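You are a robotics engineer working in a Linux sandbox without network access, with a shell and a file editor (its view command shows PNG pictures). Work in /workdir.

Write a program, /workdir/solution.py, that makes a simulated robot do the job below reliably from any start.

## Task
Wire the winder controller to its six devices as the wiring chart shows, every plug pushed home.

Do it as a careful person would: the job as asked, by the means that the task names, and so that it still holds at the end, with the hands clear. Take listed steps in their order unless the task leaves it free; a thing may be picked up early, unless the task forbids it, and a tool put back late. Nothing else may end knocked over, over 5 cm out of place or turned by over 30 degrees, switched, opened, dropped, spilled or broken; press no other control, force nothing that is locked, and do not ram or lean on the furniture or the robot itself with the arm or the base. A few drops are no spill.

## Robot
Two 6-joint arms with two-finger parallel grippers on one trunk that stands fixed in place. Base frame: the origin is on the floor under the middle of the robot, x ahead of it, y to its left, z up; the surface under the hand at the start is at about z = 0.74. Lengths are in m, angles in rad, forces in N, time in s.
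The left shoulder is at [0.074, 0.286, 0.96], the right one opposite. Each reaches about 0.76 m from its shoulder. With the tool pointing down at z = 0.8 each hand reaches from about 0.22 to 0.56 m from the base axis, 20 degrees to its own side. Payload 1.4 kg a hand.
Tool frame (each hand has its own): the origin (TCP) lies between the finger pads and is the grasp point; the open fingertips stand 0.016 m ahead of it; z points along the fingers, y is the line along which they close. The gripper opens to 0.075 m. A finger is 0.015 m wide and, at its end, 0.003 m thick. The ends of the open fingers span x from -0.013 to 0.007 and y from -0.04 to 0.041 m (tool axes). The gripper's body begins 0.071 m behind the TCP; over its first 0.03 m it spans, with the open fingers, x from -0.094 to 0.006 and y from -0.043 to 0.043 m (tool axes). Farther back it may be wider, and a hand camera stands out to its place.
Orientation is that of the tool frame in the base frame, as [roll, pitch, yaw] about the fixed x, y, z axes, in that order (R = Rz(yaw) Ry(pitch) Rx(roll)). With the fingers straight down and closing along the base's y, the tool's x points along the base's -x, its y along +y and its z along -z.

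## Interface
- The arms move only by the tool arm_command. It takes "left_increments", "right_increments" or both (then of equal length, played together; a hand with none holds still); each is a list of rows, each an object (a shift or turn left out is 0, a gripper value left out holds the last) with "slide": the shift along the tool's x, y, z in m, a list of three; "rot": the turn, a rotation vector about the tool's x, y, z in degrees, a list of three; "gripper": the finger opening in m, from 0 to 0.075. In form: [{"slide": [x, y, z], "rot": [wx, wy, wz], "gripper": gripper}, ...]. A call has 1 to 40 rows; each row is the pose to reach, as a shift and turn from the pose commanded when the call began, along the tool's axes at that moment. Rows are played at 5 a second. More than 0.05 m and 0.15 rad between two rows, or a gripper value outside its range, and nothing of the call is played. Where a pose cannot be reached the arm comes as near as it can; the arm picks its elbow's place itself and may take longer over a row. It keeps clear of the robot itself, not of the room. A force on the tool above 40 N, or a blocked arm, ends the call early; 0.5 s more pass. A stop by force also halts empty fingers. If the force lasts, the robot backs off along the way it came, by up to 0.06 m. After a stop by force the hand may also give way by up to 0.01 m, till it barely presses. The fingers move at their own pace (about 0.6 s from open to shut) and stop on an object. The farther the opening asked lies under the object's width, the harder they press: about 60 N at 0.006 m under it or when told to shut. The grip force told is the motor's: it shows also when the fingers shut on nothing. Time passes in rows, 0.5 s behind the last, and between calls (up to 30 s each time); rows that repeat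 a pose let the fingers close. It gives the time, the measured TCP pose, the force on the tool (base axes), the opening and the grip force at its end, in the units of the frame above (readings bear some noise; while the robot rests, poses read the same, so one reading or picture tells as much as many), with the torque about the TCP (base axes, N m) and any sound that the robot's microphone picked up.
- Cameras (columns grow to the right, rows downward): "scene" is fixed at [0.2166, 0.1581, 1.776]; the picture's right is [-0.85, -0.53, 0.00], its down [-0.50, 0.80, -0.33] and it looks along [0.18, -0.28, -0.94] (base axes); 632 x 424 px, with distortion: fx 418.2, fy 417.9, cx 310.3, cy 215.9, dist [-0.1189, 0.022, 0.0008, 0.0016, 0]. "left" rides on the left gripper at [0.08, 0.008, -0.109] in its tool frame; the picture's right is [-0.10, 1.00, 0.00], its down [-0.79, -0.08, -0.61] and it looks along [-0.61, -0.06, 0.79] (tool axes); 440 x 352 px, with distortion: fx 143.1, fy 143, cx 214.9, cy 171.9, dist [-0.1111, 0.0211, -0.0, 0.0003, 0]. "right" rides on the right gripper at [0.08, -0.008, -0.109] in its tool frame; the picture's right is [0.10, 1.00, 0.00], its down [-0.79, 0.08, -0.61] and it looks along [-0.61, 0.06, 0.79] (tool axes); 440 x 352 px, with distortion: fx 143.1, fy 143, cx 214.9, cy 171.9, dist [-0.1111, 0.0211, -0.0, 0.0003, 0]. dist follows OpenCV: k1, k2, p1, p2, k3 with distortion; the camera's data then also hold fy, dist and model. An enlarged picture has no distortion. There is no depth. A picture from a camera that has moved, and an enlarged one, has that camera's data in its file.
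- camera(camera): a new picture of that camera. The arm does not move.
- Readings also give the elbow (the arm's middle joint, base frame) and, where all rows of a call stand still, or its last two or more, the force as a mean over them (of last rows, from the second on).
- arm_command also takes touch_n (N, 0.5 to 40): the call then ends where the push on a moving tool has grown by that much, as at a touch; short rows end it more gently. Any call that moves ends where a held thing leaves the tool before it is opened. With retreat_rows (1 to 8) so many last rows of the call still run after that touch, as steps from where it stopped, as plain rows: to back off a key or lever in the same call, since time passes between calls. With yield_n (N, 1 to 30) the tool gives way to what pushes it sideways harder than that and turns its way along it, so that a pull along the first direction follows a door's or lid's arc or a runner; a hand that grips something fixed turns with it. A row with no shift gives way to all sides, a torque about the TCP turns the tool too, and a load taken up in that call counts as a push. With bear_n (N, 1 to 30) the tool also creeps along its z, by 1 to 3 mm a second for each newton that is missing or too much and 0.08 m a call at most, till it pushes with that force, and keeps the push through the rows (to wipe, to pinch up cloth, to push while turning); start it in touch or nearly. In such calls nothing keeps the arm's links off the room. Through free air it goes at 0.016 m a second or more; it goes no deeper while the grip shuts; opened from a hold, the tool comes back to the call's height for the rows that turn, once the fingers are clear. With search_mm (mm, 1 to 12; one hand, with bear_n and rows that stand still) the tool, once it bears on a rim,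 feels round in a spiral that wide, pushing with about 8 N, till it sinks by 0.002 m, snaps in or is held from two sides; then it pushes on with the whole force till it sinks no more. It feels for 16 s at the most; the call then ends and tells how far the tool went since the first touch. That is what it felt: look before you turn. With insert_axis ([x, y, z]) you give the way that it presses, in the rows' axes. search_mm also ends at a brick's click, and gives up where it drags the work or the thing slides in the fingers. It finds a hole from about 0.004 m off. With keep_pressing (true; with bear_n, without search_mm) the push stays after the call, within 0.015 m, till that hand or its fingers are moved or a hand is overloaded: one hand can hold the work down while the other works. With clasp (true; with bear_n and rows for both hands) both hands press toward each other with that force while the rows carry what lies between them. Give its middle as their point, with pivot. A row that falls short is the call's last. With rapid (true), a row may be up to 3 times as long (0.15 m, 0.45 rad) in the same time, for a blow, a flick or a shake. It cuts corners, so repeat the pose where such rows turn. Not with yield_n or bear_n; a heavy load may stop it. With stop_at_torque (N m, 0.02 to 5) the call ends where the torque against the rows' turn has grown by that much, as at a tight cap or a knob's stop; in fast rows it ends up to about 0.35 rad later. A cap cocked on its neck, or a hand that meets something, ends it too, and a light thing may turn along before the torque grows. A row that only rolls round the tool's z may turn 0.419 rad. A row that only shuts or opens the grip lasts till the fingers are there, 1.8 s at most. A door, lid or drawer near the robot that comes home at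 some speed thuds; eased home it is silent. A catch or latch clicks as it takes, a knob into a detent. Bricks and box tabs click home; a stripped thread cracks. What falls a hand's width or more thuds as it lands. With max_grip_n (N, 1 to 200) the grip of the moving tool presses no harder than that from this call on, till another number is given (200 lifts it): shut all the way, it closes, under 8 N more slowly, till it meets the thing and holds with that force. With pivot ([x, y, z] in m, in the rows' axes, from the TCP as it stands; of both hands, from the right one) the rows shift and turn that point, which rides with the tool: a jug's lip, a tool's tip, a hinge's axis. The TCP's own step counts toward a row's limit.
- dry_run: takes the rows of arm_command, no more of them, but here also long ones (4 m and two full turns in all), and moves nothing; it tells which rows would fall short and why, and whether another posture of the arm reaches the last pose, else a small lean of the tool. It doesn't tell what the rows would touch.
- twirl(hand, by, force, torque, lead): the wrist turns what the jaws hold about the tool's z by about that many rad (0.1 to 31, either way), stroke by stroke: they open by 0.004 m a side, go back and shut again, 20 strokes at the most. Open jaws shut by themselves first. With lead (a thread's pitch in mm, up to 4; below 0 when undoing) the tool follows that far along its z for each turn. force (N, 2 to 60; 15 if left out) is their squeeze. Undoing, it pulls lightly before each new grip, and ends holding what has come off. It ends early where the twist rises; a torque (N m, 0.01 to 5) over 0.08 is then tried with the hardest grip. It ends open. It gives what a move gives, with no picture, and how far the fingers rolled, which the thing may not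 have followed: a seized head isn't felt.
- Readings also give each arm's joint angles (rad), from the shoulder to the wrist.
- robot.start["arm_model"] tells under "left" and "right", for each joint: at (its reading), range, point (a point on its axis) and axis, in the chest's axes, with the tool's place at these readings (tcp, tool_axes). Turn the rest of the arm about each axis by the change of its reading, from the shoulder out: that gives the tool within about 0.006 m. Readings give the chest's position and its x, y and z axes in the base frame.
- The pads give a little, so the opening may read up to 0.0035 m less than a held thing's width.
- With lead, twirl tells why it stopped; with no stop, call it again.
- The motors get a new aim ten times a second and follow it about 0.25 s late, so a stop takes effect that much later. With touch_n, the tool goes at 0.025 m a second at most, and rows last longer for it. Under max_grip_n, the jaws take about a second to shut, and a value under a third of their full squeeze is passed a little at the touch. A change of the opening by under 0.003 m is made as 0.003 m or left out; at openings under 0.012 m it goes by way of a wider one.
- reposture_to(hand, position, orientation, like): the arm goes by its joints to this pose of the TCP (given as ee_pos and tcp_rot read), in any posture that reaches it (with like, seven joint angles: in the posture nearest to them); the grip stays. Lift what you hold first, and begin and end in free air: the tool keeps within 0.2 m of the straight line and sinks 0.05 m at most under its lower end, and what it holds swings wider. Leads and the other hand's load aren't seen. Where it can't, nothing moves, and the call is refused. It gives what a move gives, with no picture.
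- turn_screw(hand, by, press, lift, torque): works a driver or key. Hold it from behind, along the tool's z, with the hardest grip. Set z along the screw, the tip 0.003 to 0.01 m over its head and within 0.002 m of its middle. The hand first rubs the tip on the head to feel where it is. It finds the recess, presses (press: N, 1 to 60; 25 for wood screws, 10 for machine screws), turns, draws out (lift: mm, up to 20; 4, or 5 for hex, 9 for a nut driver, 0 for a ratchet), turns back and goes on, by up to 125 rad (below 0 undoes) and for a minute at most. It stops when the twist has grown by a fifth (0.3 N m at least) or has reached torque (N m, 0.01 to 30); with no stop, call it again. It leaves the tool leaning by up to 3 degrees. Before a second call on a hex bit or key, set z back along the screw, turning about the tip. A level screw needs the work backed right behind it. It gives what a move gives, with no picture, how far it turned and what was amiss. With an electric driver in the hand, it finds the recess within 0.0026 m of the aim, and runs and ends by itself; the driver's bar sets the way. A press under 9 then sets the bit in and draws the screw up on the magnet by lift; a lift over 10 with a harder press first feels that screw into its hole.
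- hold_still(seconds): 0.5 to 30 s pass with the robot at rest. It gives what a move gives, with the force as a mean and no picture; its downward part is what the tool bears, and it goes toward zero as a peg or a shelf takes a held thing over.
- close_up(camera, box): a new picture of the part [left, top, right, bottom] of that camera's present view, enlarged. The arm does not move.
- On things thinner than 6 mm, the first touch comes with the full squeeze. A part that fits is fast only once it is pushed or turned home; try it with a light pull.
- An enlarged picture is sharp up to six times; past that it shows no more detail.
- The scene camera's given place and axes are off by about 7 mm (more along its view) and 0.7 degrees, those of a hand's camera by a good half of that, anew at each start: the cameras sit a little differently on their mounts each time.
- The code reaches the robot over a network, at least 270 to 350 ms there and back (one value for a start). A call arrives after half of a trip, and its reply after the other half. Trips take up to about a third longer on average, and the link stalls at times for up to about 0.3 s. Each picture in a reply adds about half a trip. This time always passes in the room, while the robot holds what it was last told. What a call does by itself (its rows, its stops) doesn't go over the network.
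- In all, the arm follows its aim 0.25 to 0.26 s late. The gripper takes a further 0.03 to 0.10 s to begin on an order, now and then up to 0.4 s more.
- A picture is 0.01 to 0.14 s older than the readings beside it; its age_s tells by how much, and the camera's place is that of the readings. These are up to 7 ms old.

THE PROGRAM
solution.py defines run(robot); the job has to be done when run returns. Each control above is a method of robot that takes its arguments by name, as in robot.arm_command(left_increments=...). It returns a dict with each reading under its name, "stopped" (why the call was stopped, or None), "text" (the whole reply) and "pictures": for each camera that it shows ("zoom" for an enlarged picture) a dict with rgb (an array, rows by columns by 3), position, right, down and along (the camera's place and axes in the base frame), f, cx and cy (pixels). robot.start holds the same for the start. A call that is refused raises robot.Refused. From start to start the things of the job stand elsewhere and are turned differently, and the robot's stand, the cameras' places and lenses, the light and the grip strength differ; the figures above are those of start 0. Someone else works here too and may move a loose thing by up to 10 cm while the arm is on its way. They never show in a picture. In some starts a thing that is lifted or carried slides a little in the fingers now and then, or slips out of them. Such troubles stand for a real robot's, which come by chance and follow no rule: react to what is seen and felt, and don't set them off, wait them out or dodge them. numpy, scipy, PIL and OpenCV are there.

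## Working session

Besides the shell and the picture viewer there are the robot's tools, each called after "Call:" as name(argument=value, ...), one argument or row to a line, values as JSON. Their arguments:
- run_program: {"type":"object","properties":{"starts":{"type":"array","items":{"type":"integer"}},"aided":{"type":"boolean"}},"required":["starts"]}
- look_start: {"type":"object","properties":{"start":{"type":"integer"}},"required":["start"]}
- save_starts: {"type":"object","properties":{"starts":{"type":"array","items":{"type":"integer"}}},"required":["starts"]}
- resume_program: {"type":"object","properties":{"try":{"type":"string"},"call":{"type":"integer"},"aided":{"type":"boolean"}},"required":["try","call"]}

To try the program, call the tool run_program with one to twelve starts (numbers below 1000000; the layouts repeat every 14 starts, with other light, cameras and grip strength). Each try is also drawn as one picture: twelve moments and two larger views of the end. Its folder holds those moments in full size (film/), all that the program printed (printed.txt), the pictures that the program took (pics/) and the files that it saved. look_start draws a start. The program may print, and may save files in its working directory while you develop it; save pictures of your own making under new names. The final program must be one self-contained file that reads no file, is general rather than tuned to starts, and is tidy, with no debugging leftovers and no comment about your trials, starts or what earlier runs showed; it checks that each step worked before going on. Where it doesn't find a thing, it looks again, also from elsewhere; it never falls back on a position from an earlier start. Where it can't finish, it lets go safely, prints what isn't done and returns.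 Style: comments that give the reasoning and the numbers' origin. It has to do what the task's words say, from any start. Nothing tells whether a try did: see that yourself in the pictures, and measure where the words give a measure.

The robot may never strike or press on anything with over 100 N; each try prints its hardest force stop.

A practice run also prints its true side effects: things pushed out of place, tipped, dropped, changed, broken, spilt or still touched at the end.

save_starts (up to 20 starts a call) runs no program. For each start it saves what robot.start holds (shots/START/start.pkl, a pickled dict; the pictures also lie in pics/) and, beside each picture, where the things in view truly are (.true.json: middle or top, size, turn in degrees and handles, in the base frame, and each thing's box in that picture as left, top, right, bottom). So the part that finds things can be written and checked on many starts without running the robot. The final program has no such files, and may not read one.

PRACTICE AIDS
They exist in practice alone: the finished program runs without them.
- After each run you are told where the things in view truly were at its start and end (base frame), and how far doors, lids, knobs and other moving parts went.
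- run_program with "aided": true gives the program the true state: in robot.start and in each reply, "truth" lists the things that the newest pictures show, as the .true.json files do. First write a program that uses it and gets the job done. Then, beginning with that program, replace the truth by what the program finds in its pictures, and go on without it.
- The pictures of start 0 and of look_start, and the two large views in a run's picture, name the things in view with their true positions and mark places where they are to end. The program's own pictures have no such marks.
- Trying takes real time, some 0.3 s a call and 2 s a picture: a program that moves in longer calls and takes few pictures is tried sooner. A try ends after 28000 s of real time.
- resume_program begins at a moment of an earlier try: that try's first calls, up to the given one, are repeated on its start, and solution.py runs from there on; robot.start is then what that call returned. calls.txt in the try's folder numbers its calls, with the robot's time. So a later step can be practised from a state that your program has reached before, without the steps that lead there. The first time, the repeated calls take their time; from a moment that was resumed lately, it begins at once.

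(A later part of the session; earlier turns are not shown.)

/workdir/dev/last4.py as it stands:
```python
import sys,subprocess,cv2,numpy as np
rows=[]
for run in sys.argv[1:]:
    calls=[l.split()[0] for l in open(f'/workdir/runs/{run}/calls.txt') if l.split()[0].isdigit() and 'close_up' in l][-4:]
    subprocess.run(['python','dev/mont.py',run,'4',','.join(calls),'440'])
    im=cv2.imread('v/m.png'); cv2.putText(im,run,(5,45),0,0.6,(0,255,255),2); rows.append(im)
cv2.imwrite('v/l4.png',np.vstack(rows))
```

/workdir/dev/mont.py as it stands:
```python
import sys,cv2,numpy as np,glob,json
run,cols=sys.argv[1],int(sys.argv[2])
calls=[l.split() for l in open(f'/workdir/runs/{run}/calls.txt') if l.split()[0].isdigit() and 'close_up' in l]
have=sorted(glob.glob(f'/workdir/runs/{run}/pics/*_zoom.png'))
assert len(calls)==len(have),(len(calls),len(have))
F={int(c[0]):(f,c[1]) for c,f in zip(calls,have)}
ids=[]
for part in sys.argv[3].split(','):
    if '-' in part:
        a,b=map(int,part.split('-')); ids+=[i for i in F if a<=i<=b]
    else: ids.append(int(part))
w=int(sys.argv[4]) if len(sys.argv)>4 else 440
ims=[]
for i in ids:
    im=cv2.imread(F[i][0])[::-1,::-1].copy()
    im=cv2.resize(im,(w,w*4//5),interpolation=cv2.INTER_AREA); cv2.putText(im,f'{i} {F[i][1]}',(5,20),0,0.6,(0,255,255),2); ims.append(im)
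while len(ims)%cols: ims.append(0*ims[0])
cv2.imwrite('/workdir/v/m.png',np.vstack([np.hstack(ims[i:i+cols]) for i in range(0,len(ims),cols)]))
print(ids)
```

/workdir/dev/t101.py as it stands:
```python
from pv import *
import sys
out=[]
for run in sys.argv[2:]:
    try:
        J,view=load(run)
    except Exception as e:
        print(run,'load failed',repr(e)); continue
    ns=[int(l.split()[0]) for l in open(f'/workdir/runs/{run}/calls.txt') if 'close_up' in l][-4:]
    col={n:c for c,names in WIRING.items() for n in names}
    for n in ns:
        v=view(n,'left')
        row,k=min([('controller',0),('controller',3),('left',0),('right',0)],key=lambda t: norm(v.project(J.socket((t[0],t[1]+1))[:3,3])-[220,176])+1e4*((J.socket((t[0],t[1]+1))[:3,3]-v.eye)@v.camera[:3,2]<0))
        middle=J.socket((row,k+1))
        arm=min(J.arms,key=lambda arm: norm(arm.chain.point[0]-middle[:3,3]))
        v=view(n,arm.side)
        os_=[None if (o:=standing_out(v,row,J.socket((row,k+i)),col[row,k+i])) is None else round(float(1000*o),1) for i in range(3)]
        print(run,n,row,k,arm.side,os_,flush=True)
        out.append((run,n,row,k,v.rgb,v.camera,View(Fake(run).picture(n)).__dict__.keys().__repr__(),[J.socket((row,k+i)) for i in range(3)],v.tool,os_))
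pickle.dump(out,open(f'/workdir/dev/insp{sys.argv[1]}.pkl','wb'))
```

Call:
run_program(
  starts=[148,149,150,151,152],
)

```text
start 148: the program ran to its end; ended at 818 s after 286 calls; force stops 0; side effects: none; picture: runs/056_start148/film.png
truly, at the start (base frame, m): orange lead middle [0.343, -0.047, 0.743]; orange plug middle [0.35, 0.187, 0.748], turned -2.0 degrees; orange plug middle [0.336, -0.281, 0.748], turned 178.0 degrees; purple lead middle [0.446, -0.176, 0.743]; purple plug middle [0.454, 0.058, 0.748], turned -2.0 degrees; purple plug middle [0.438, -0.409, 0.748], turned 178.0 degrees; yellow lead middle [0.387, -0.173, 0.743]; yellow plug middle [0.401, 0.06, 0.748], turned -4.0 degrees; yellow plug middle [0.372, -0.407, 0.748], turned 176.0 degrees; red lead middle [0.291, -0.045, 0.743]; red plug middle [0.287, 0.189, 0.748], turned 1.0 degrees; red plug middle [0.294, -0.279, 0.748], turned -179.0 degrees; blue lead middle [0.56, -0.127, 0.743]; blue plug middle [0.554, 0.107, 0.748], turned 5.0 degrees; blue plug middle [0.545, -0.36, 0.748], turned 175.0 degrees; white lead middle [0.542, -0.032, 0.743]
truly, at the end (base frame, m): orange lead middle [0.375, 0.04, 0.759]; orange plug middle [0.335, 0.224, 0.782], turned 0.0 degrees; orange plug middle [0.554, -0.01, 0.782], turned -90.0 degrees; purple lead middle [0.409, 0.031, 0.76]; purple plug middle [0.425, 0.224, 0.782], turned 0.0 degrees; purple plug middle [0.554, -0.07, 0.782], turned -90.0 degrees; yellow lead middle [0.441, 0.089, 0.762]; yellow plug middle [0.515, 0.224, 0.782], turned 0.0 degrees; yellow plug middle [0.554, 0.05, 0.782], turned -90.0 degrees; red lead middle [0.381, -0.257, 0.759]; red plug middle [0.335, -0.424, 0.782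], turned -180.0 degrees; red plug middle [0.554, -0.25, 0.782], turned -90.0 degrees; blue lead middle [0.418, -0.234, 0.762]; blue plug middle [0.425, -0.424, 0.782], turned 180.0 degrees; blue plug middle [0.554, -0.19, 0.782], turned -90.0 degrees; white lead middle [0.458, -0.235, 0.761]
The yellow lead goes from controller socket 1 to left socket 3
The orange lead goes from controller socket 2 to left socket 1
The purple lead goes from controller socket 3 to left socket 2
The white lead goes from controller socket 4 to right socket 1
The blue lead goes from controller socket 5 to right socket 2
The red lead goes from controller socket 6 to right socket 3
Connection of the blue lead by the right hand
Trouble: the blue lead slipped out of the fingers
Connection of the red lead by the right hand
Connection of the red lead by the right hand
Connection of the blue lead by the right hand
Connection of the blue lead by the right hand
Connection of the white lead by the left hand
Trouble: the white plug did not go home
Connection of the white lead by the right hand
Connection of the white lead by the right hand
Connection of the orange lead by the right hand
Connection of the orange lead by the right hand
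Connection of the purple lead by the right hand
Connection of the purple lead by the left hand
Connection of the yellow lead by the left hand
Connection of the yellow lead by the left hand
All twelve plugs are home.

start 149: the program ran to its end; ended at 726 s after 257 calls; force stops 0; side effects: none; picture: runs/056_start149/film.png
truly, at the start (base frame, m): orange lead middle [0.242, -0.023, 0.743]; orange plug middle [0.217, 0.21, 0.748], turned 6.0 degrees; orange plug middle [0.266, -0.255, 0.748], turned -174.0 degrees; purple lead middle [0.42, -0.168, 0.744]; purple plug middle [0.384, 0.058, 0.748], turned -5.0 degrees; purple plug middle [0.464, -0.393, 0.748], turned -178.0 degrees; yellow lead middle [0.287, -0.176, 0.743]; yellow plug middle [0.269, 0.057, 0.748], turned 4.0 degrees; yellow plug middle [0.304, -0.41, 0.748], turned -176.0 degrees; red lead middle [0.177, -0.106, 0.743]; red plug middle [0.176, 0.128, 0.748], turned 0.0 degrees; red plug middle [0.177, -0.34, 0.748], turned -180.0 degrees; blue lead middle [0.443, -0.011, 0.743]; blue plug middle [0.478, 0.22, 0.748], turned -8.0 degrees; blue plug middle [0.401, -0.241, 0.748], turned 170.0 degrees; white lead middle [0.373, -0.084, 0.743]
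truly, at the end (base frame, m): orange lead middle [0.273, 0.044, 0.76]; orange plug middle [0.235, 0.224, 0.782], turned 0.0 degrees; orange plug middle [0.454, -0.01, 0.782], turned -90.0 degrees; purple lead middle [0.316, 0.026, 0.763]; purple plug middle [0.325, 0.224, 0.782], turned -128.0 degrees; purple plug middle [0.454, -0.07, 0.782], turned -89.0 degrees; yellow lead middle [0.346, 0.081, 0.762]; yellow plug middle [0.454, 0.05, 0.783], turned -91.0 degrees; yellow plug middle [0.415, 0.224, 0.782], turned 0.0 degrees; red lead middle [0.289, -0.278, 0.767]; red plug middle [0.235, -0.424, 0.782], turned 0.0 degrees; red plug middle [0.454, -0.25, 0.782], turned 89.0 degrees; blue lead middle [0.313, -0.24, 0.758]; blue plug middle [0.454, -0.19, 0.782], turned -91.0 degrees; blue plug middle [0.325, -0.424, 0.782], turned -179.0 degrees; white lead middle [0.355, -0.235, 0.762]
The yellow lead goes from controller socket 1 to left socket 3
The orange lead goes from controller socket 2 to left socket 1
The purple lead goes from controller socket 3 to left socket 2
The white lead goes from controller socket 4 to right socket 1
The blue lead goes from controller socket 5 to right socket 2
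The red lead goes from controller socket 6 to right socket 3
Connection of the blue lead by the right hand
Connection of the blue lead by the right hand
Connection of the purple lead by the right hand
Trouble: the purple lead slipped out of the fingers
Relaying of the red lead by the right hand
Connection of the red lead by the right hand
Connection of the red lead by the right hand
Connection of the purple lead by the right hand
Connection of the purple lead by the right hand
Connection of the purple lead by the right hand
Connection of the orange lead by the right hand
Connection of the orange lead by the right hand
Connection of the white lead by the right hand
Connection of the white lead by the right hand
Connection of the yellow lead by the right hand
Connection of the yellow lead by the right hand
All twelve plugs are home.

start 150: the program ran to its end; ended at 954 s after 323 calls; force stops 0; side effects: none; picture: runs/056_start150/film.png
truly, at the start (base frame, m): orange lead middle [0.313, -0.107, 0.743]; orange plug middle [0.313, 0.127, 0.748], turned 0.0 degrees; orange plug middle [0.312, -0.341, 0.748], turned 180.0 degrees; purple lead middle [0.416, -0.151, 0.744]; purple plug middle [0.432, 0.08, 0.748], turned 11.0 degrees; purple plug middle [0.4, -0.382, 0.748], turned -169.0 degrees; yellow lead middle [0.326, -0.182, 0.743]; yellow plug middle [0.321, 0.052, 0.748], turned 1.0 degrees; yellow plug middle [0.33, -0.416, 0.748], turned -179.0 degrees; red lead middle [0.252, -0.093, 0.743]; red plug middle [0.26, 0.141, 0.748], turned -2.0 degrees; red plug middle [0.242, -0.326, 0.748], turned 178.0 degrees; blue lead middle [0.595, 0.0, 0.744]; blue plug middle [0.582, 0.234, 0.749], turned 8.0 degrees; white lead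 middle [0.408, -0.133, 0.743]; white plug middle [0.372, 0.095, 0.748], turned 0.0 degrees
truly, at the end (base frame, m): orange lead middle [0.324, 0.042, 0.759]; orange plug middle [0.285, 0.224, 0.782], turned 0.0 degrees; orange plug middle [0.504, -0.01, 0.782], turned -90.0 degrees; purple lead middle [0.36, 0.026, 0.762]; purple plug middle [0.375, 0.224, 0.782], turned 0.0 degrees; purple plug middle [0.504, -0.07, 0.782], turned -90.0 degrees; yellow lead middle [0.394, 0.085, 0.762]; yellow plug middle [0.504, 0.05, 0.782], turned -91.0 degrees; yellow plug middle [0.465, 0.224, 0.782], turned 0.0 degrees; red lead middle [0.329, -0.257, 0.759]; red plug middle [0.285, -0.424, 0.782], turned -180.0 degrees; red plug middle [0.504, -0.25, 0.782], turned -90.0 degrees; blue lead middle [0.347, -0.26, 0.765]; blue plug middle [0.375, -0.424, 0.782], turned 180.0 degrees; blue plug middle [0.504, -0.19, 0.782], turned 92.0 degrees; white lead middle [0.407, -0.234, 0.762]
The yellow lead goes from controller socket 1 to left socket 3
The orange lead goes from controller socket 2 to left socket 1
The purple lead goes from controller socket 3 to left socket 2
The white lead goes from controller socket 4 to right socket 1
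The blue lead goes from controller socket 5 to right socket 2
The red lead goes from controller socket 6 to right socket 3
Connection of the red lead by the right hand
Connection of the red lead by the right hand
Connection of the white lead by the right hand
Connection of the white lead by the right hand
Connection of the orange lead by the right hand
Connection of the orange lead by the right hand
Relaying of the blue lead by the left hand
Connection of the blue lead by the right hand
Connection of the blue lead by the right hand
Connection of the purple lead by the right hand
Connection of the purple lead by the right hand
Connection of the purple lead by the right hand
Connection of the purple lead by the right hand
Trouble: the purple plug cannot be pushed home as it is held
Connection of the purple lead by the right hand
Connection of the yellow lead by the right hand
Connection of the yellow lead by the left hand
All twelve plugs are home.

start 151: the program ran to its end; ended at 748 s after 260 calls; force stops 0; side effects: none; picture: runs/056_start151/film.png
truly, at the start (base frame, m): orange lead middle [0.35, -0.031, 0.743]; orange plug middle [0.352, 0.203, 0.748], turned -1.0 degrees; orange plug middle [0.348, -0.265, 0.748], turned 179.0 degrees; purple lead middle [0.501, -0.166, 0.744]; purple plug middle [0.541, 0.064, 0.748], turned -8.0 degrees; purple plug middle [0.459, -0.397, 0.748], turned 170.0 degrees; yellow lead middle [0.39, -0.166, 0.743]; yellow plug middle [0.392, 0.068, 0.748], turned -1.0 degrees; yellow plug middle [0.387, -0.4, 0.748], turned 180.0 degrees; red lead middle [0.295, -0.1, 0.743]; red plug middle [0.304, 0.134, 0.748], turned -2.0 degrees; red plug middle [0.286, -0.333, 0.748], turned 178.0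 degrees; blue lead middle [0.522, -0.028, 0.743]; blue plug middle [0.483, 0.203, 0.748], turned 9.0 degrees; blue plug middle [0.558, -0.258, 0.748], turned -171.0 degrees; white lead middle [0.434, -0.069, 0.743]
truly, at the end (base frame, m): orange lead middle [0.375, 0.041, 0.759]; orange plug middle [0.335, 0.224, 0.782], turned 0.0 degrees; orange plug middle [0.554, -0.01, 0.782], turned -90.0 degrees; purple lead middle [0.413, 0.027, 0.759]; purple plug middle [0.425, 0.224, 0.782], turned 0.0 degrees; purple plug middle [0.554, -0.07, 0.782], turned -90.0 degrees; yellow lead middle [0.445, 0.102, 0.768]; yellow plug middle [0.515, 0.224, 0.782], turned 1.0 degrees; yellow plug middle [0.554, 0.05, 0.782], turned -90.0 degrees; red lead middle [0.379, -0.258, 0.76]; red plug middle [0.335, -0.424, 0.782], turned -180.0 degrees; red plug middle [0.554, -0.25, 0.782], turned -90.0 degrees; blue lead middle [0.418, -0.237, 0.76]; blue plug middle [0.425, -0.424, 0.782], turned -180.0 degrees; blue plug middle [0.554, -0.19, 0.782], turned -90.0 degrees; white lead middle [0.457, -0.235, 0.763]
The yellow lead goes from controller socket 1 to left socket 3
The orange lead goes from controller socket 2 to left socket 1
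The purple lead goes from controller socket 3 to left socket 2
The white lead goes from controller socket 4 to right socket 1
The blue lead goes from controller socket 5 to right socket 2
The red lead goes from controller socket 6 to right socket 3
Connection of the blue lead by the right hand
Connection of the blue lead by the right hand
Connection of the red lead by the right hand
Connection of the red lead by the right hand
Connection of the white lead by the right hand
Connection of the white lead by the right hand
Connection of the orange lead by the right hand
Connection of the orange lead by the right hand
Connection of the purple lead by the right hand
Connection of the purple lead by the left hand
Connection of the yellow lead by the right hand
Relaying of the yellow lead by the left hand
Relaying of the yellow lead by the right hand
Connection of the yellow lead by the left hand
All twelve plugs are home.

start 152: the program ran to its end; ended at 1417 s after 489 calls; force stops 2, the hardest at 41 N; side effects: none; picture: runs/056_start152/film.png
truly, at the start (base frame, m): orange lead middle [0.279, 0.027, 0.744]; orange plug middle [0.298, 0.26, 0.748], turned -4.0 degrees; orange plug middle [0.246, -0.204, 0.749], turned 169.0 degrees; purple lead middle [0.379, -0.101, 0.743]; purple plug middle [0.356, 0.132, 0.748], turned 6.0 degrees; purple plug middle [0.401, -0.334, 0.748], turned -174.0 degrees; yellow lead middle [0.264, -0.093, 0.743]; yellow plug middle [0.273, 0.139, 0.748], turned -4.0 degrees; yellow plug middle [0.27, -0.326, 0.748], turned 176.0 degrees; red lead middle [0.205, -0.051, 0.743]; red plug middle [0.212, 0.183, 0.748], turned -2.0 degrees; red plug middle [0.197, -0.284, 0.748], turned 178.0 degrees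; blue lead middle [0.426, -0.09, 0.743]; blue plug middle [0.395, 0.142, 0.748], turned 8.0 degrees; blue plug middle [0.457, -0.322, 0.748], turned -172.0 degrees; white lead middle [0.332, -0.079, 0.743]
truly, at the end (base frame, m): orange lead middle [0.275, 0.092, 0.761]; orange plug middle [0.235, 0.274, 0.782], turned -1.0 degrees; orange plug middle [0.454, 0.04, 0.782], turned -88.0 degrees; purple lead middle [0.312, 0.081, 0.765]; purple plug middle [0.325, 0.274, 0.782], turned 0.0 degrees; purple plug middle [0.454, -0.02, 0.783], turned -91.0 degrees; yellow lead middle [0.383, 0.109, 0.77]; yellow plug middle [0.415, 0.274, 0.782], turned 0.0 degrees; yellow plug middle [0.454, 0.1, 0.782], turned -90.0 degrees; red lead middle [0.307, -0.199, 0.763]; red plug middle [0.235, -0.374, 0.782], turned 180.0 degrees; red plug middle [0.453, -0.201, 0.781], turned -88.0 degrees; blue lead middle [0.357, -0.173, 0.762]; blue plug middle [0.325, -0.374, 0.782], turned 180.0 degrees; blue plug middle [0.453, -0.139, 0.782], turned -92.0 degrees; white lead middle [0.366, -0.179, 0.778]
cket 5 to right socket 2
The red lead goes from controller socket 6 to right socket 3
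Connection of the blue lead by the right hand
Connection of the blue lead by the right hand
Connection of the red lead by the right hand
Connection of the red lead by the right hand
Connection of the red lead by the right hand
Trouble: the right hand was stopped on its way: row 15 (row 15: the arm would meet the robot's body; short by 0.01 m and 0.017 rad)
Connection of the red lead by the right hand
Connection of the white lead by the right hand
Connection of the white lead by the right hand
Connection of the orange lead by the right hand
Connection of the orange lead by the left hand
Connection of the purple lead by the right hand
Connection of the purple lead by the right hand
Connection of the purple lead by the right hand
Connection of the purple lead by the right hand
Trouble: the purple lead does not reach its socket
Connection of the purple lead by the left hand
Connection of the yellow lead by the right hand
Connection of the yellow lead by the left hand
Connection of the purple lead by the left hand
Trouble: the left hand was stopped on its way: stopped in row 5 (left hand): the force on the tool passed its limit at 41 N (the readings are from after the stop); the commanded pose is now the measured one
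Connection of the purple lead by the left hand
Trouble: the purple plug is no longer where it was seen
Connection of the purple lead by the left hand
Trouble: the purple plug is no longer where it was seen
Connection of the purple lead by the left hand
Trouble: the left hand was stopped on its way: stopped in row 19 (left hand): the arm was blocked; the commanded pose is now the measured one
Connection of the purple lead by the right hand
Trouble: the purple plug is no longer where it was seen
Connection of the purple lead by the right hand
Trouble: the purple plug is no longer where it was seen
Connection of the purple lead by the right hand
Trouble: the purple plug is no longer where it was seen
Connection of the purple lead by the right hand
Trouble: the purple plug is no longer where it was seen
Connection of the purple lead by the right hand
Trouble: the purple plug is no longer where it was seen
Connection of the purple lead by the left hand
Connection of the purple lead by the right hand
Trouble: the purple lead does not reach its socket
Connection of the purple lead by the left hand
Connection of the purple lead by the left hand
All twelve plugs are home.
```

```bash
cd /workdir; cmp solution.py dev/final_E.py && echo "solution = E"; python dev/last4.py 056_start148 056_start149 056_start150; cp v/l4.png v/l4a.png; python dev/last4.py 056_start151 056_start152; cp v/l4.png v/l4b.png
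```

```text
solution = E
[278, 280, 282, 285]
[249, 251, 253, 256]
[315, 317, 319, 322]
[252, 255, 257, 259]
[481, 483, 485, 488]
```

View /workdir/v/l4a.png

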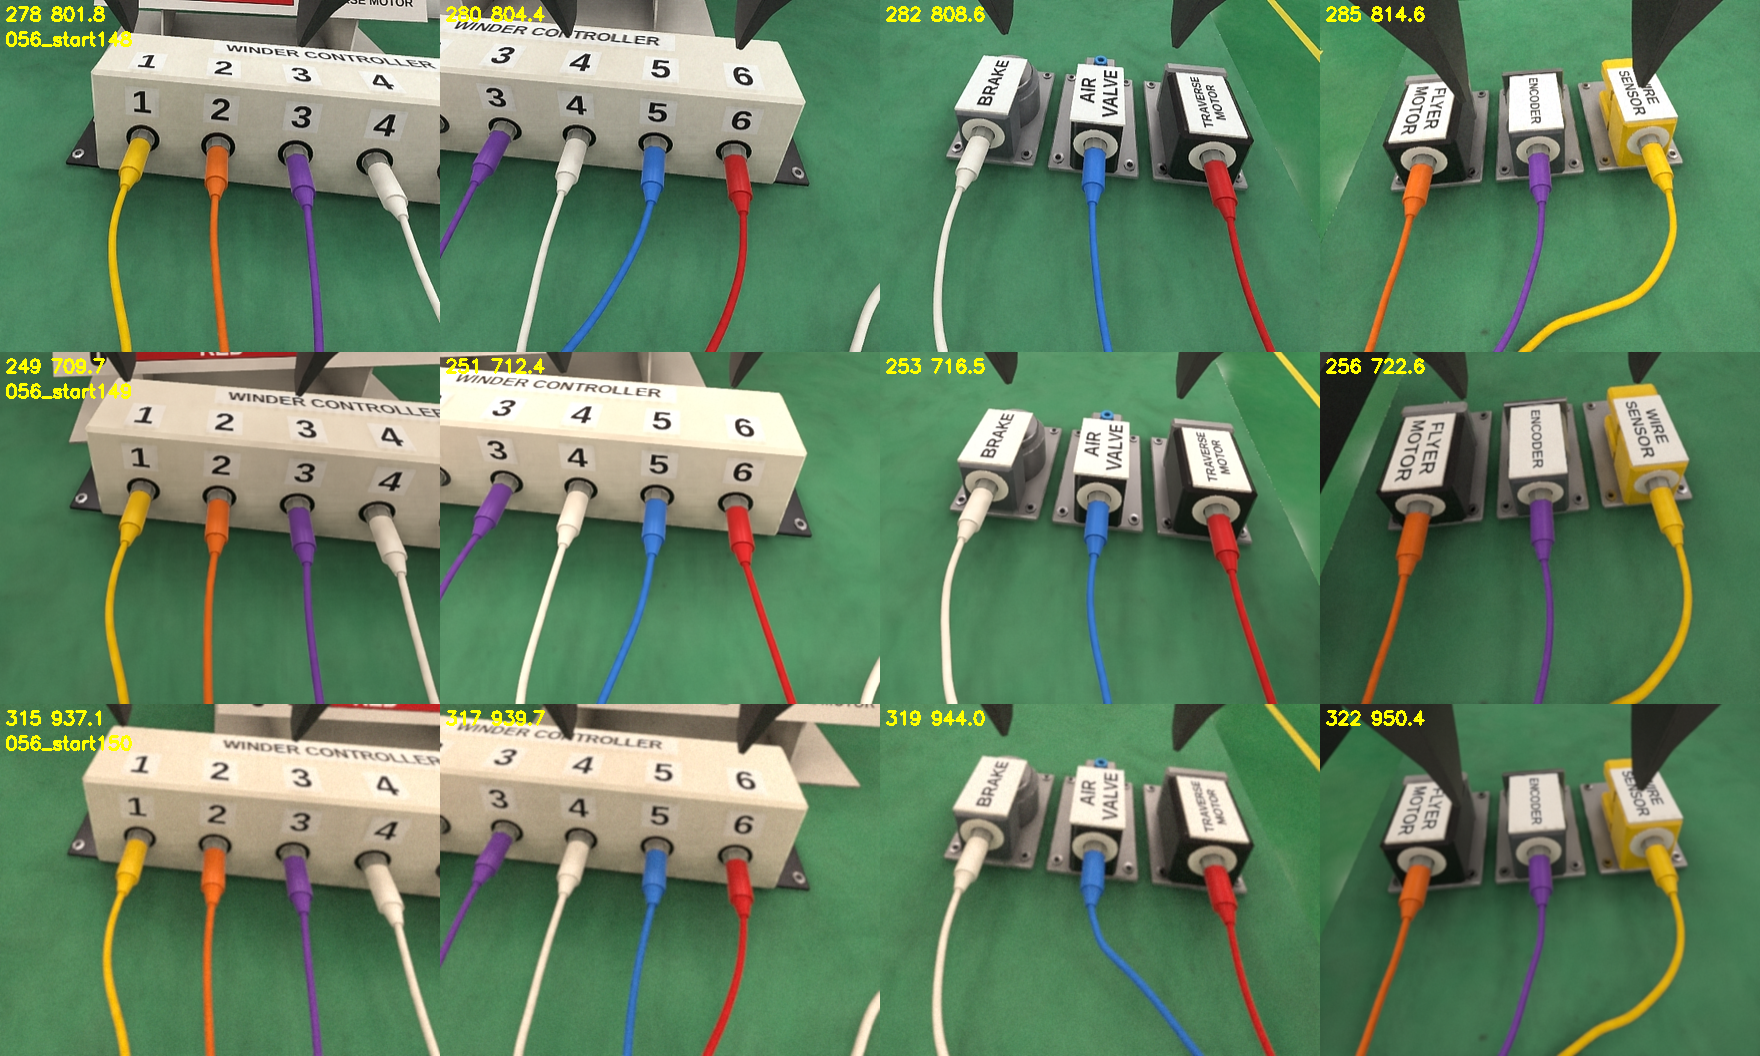

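View /workdir/v/l4b.png

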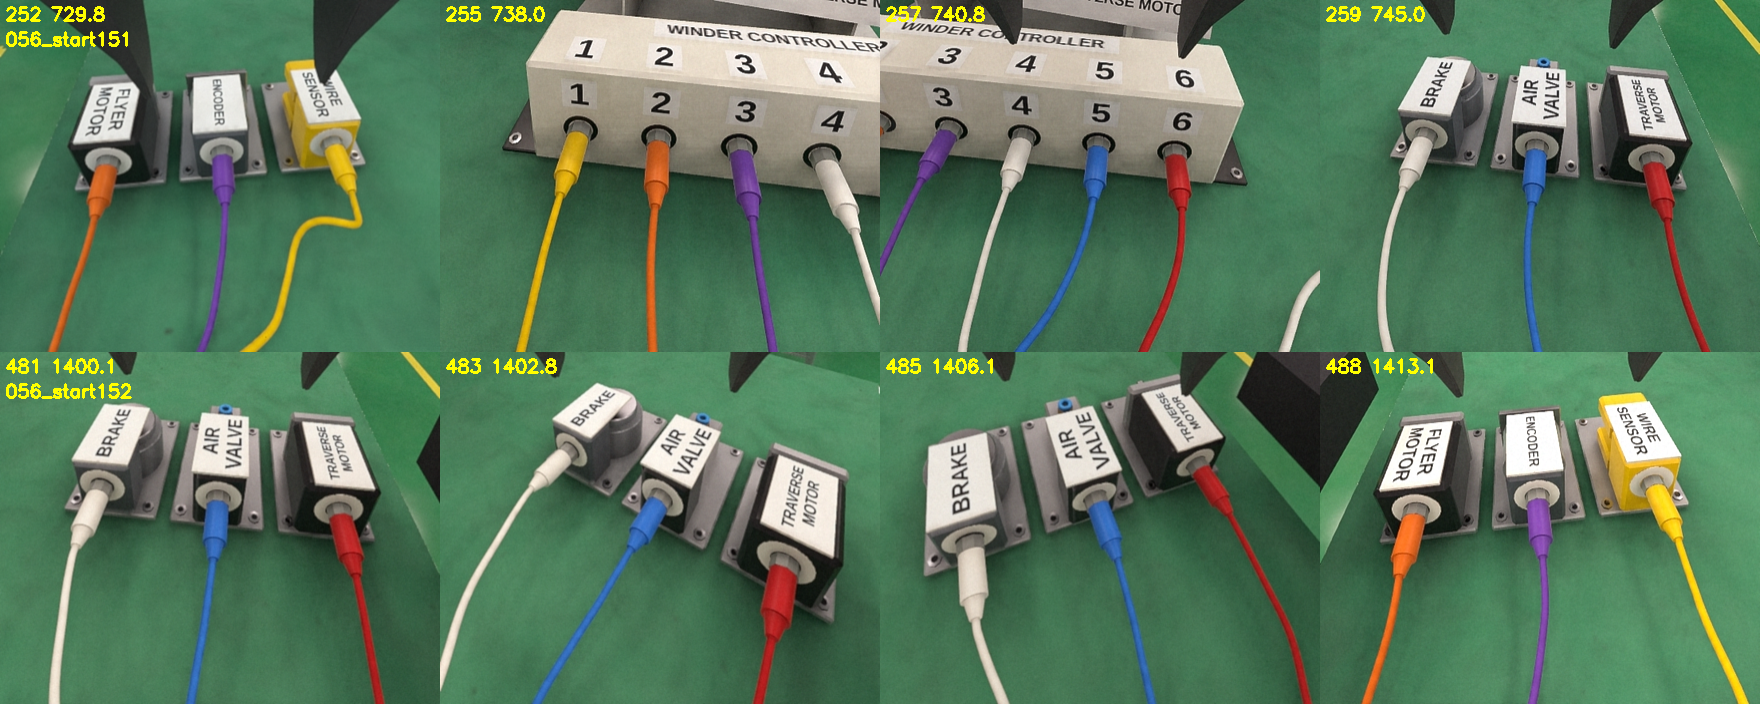

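Call:
save_starts(
  starts=[148,149,150,151,152],
)

```text
shots/148: start.pkl, pics/000_scene.true.json, pics/000_right.true.json, pics/000_left.true.json
shots/149: start.pkl, pics/000_scene.true.json, pics/000_right.true.json, pics/000_left.true.json
shots/150: start.pkl, pics/000_scene.true.json, pics/000_right.true.json, pics/000_left.true.json
shots/151: start.pkl, pics/000_scene.true.json, pics/000_right.true.json, pics/000_left.true.json
shots/152: start.pkl, pics/000_scene.true.json, pics/000_right.true.json, pics/000_left.true.json
```

```bash
cd /workdir && sed -i 's/\[-4:\]/[-int(os.environ.get("N",4)):]/; s/^import sys/import sys,os/' dev/t101.py && cd dev && (python t101.py 2 056_start148 056_start149 056_start150 056_start151 > /tmp/a.txt 2>&1 &) ; N=7 python t101.py 3 056_start152 2>&1 | grep -v survey; sleep 15; grep -v survey /tmp/a.txt; cd ..; python dev/mont.py 056_start152 6 280-479 316
```

```text
056_start152 474 controller 0 left [-0.1, 0.0, -1.0]
056_start152 477 controller 3 right [1.1, 0.2, 1.7]
056_start152 479 controller 3 right [0.8, 0.6, 1.1]
056_start152 481 right 0 right [1.2, -0.2, 0.1]
056_start152 483 right 0 right [1.5, -0.2, 0.1]
056_start152 485 right 0 right [1.1, -0.1, 0.1]
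056_start152 488 left 0 left [0.6, -0.2, 0.3]
056_start148 278 controller 0 right [0.5, 0.4, -0.1]
056_start148 280 controller 3 right [-0.1, -0.2, -0.1]
056_start148 282 right 0 right [-0.1, -0.4, -0.2]
056_start148 285 left 0 left [0.1, -0.3, 0.3]
056_start149 249 controller 0 right [-0.6, -0.4, -0.5]
056_start149 251 controller 3 right [0.0, -0.2, -0.6]
056_start149 253 right 0 right [-0.1, -0.1, 0.0]
056_start149 256 left 0 left [0.2, 0.0, 0.0]
056_start150 315 controller 0 right [-0.9, -0.0, -1.1]
056_start150 317 controller 3 right [-0.5, -0.9, 0.2]
056_start150 319 right 0 right [0.3, -0.1, 0.5]
056_start150 322 left 0 left [0.4, -0.1, 0.3]
056_start151 252 left 0 left [0.3, 0.0, 0.2]
056_start151 255 controller 0 right [-0.1, -0.3, -0.4]
056_start151 257 controller 3 right [-0.2, -0.3, -0.4]
056_start151 259 right 0 right [-0.0, -0.4, -0.2]
[281, 285, 290, 292, 294, 296, 298, 300, 302, 304, 306, 308, 315, 317, 319, 321, 323, 325, 327, 329, 331, 333, 335, 337, 339, 341, 343, 345, 347, 349, 351, 353, 355, 357, 359, 361, 363, 365, 367, 369, 371, 373, 379, 381, 384, 386, 388, 390, 392, 394, 396, 398, 400, 402, 404, 406, 408, 410, 412, 415, 423, 428, 430, 433, 437, 438, 441, 443, 446, 454, 459, 461, 463, 467, 469, 474, 477, 479]
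```

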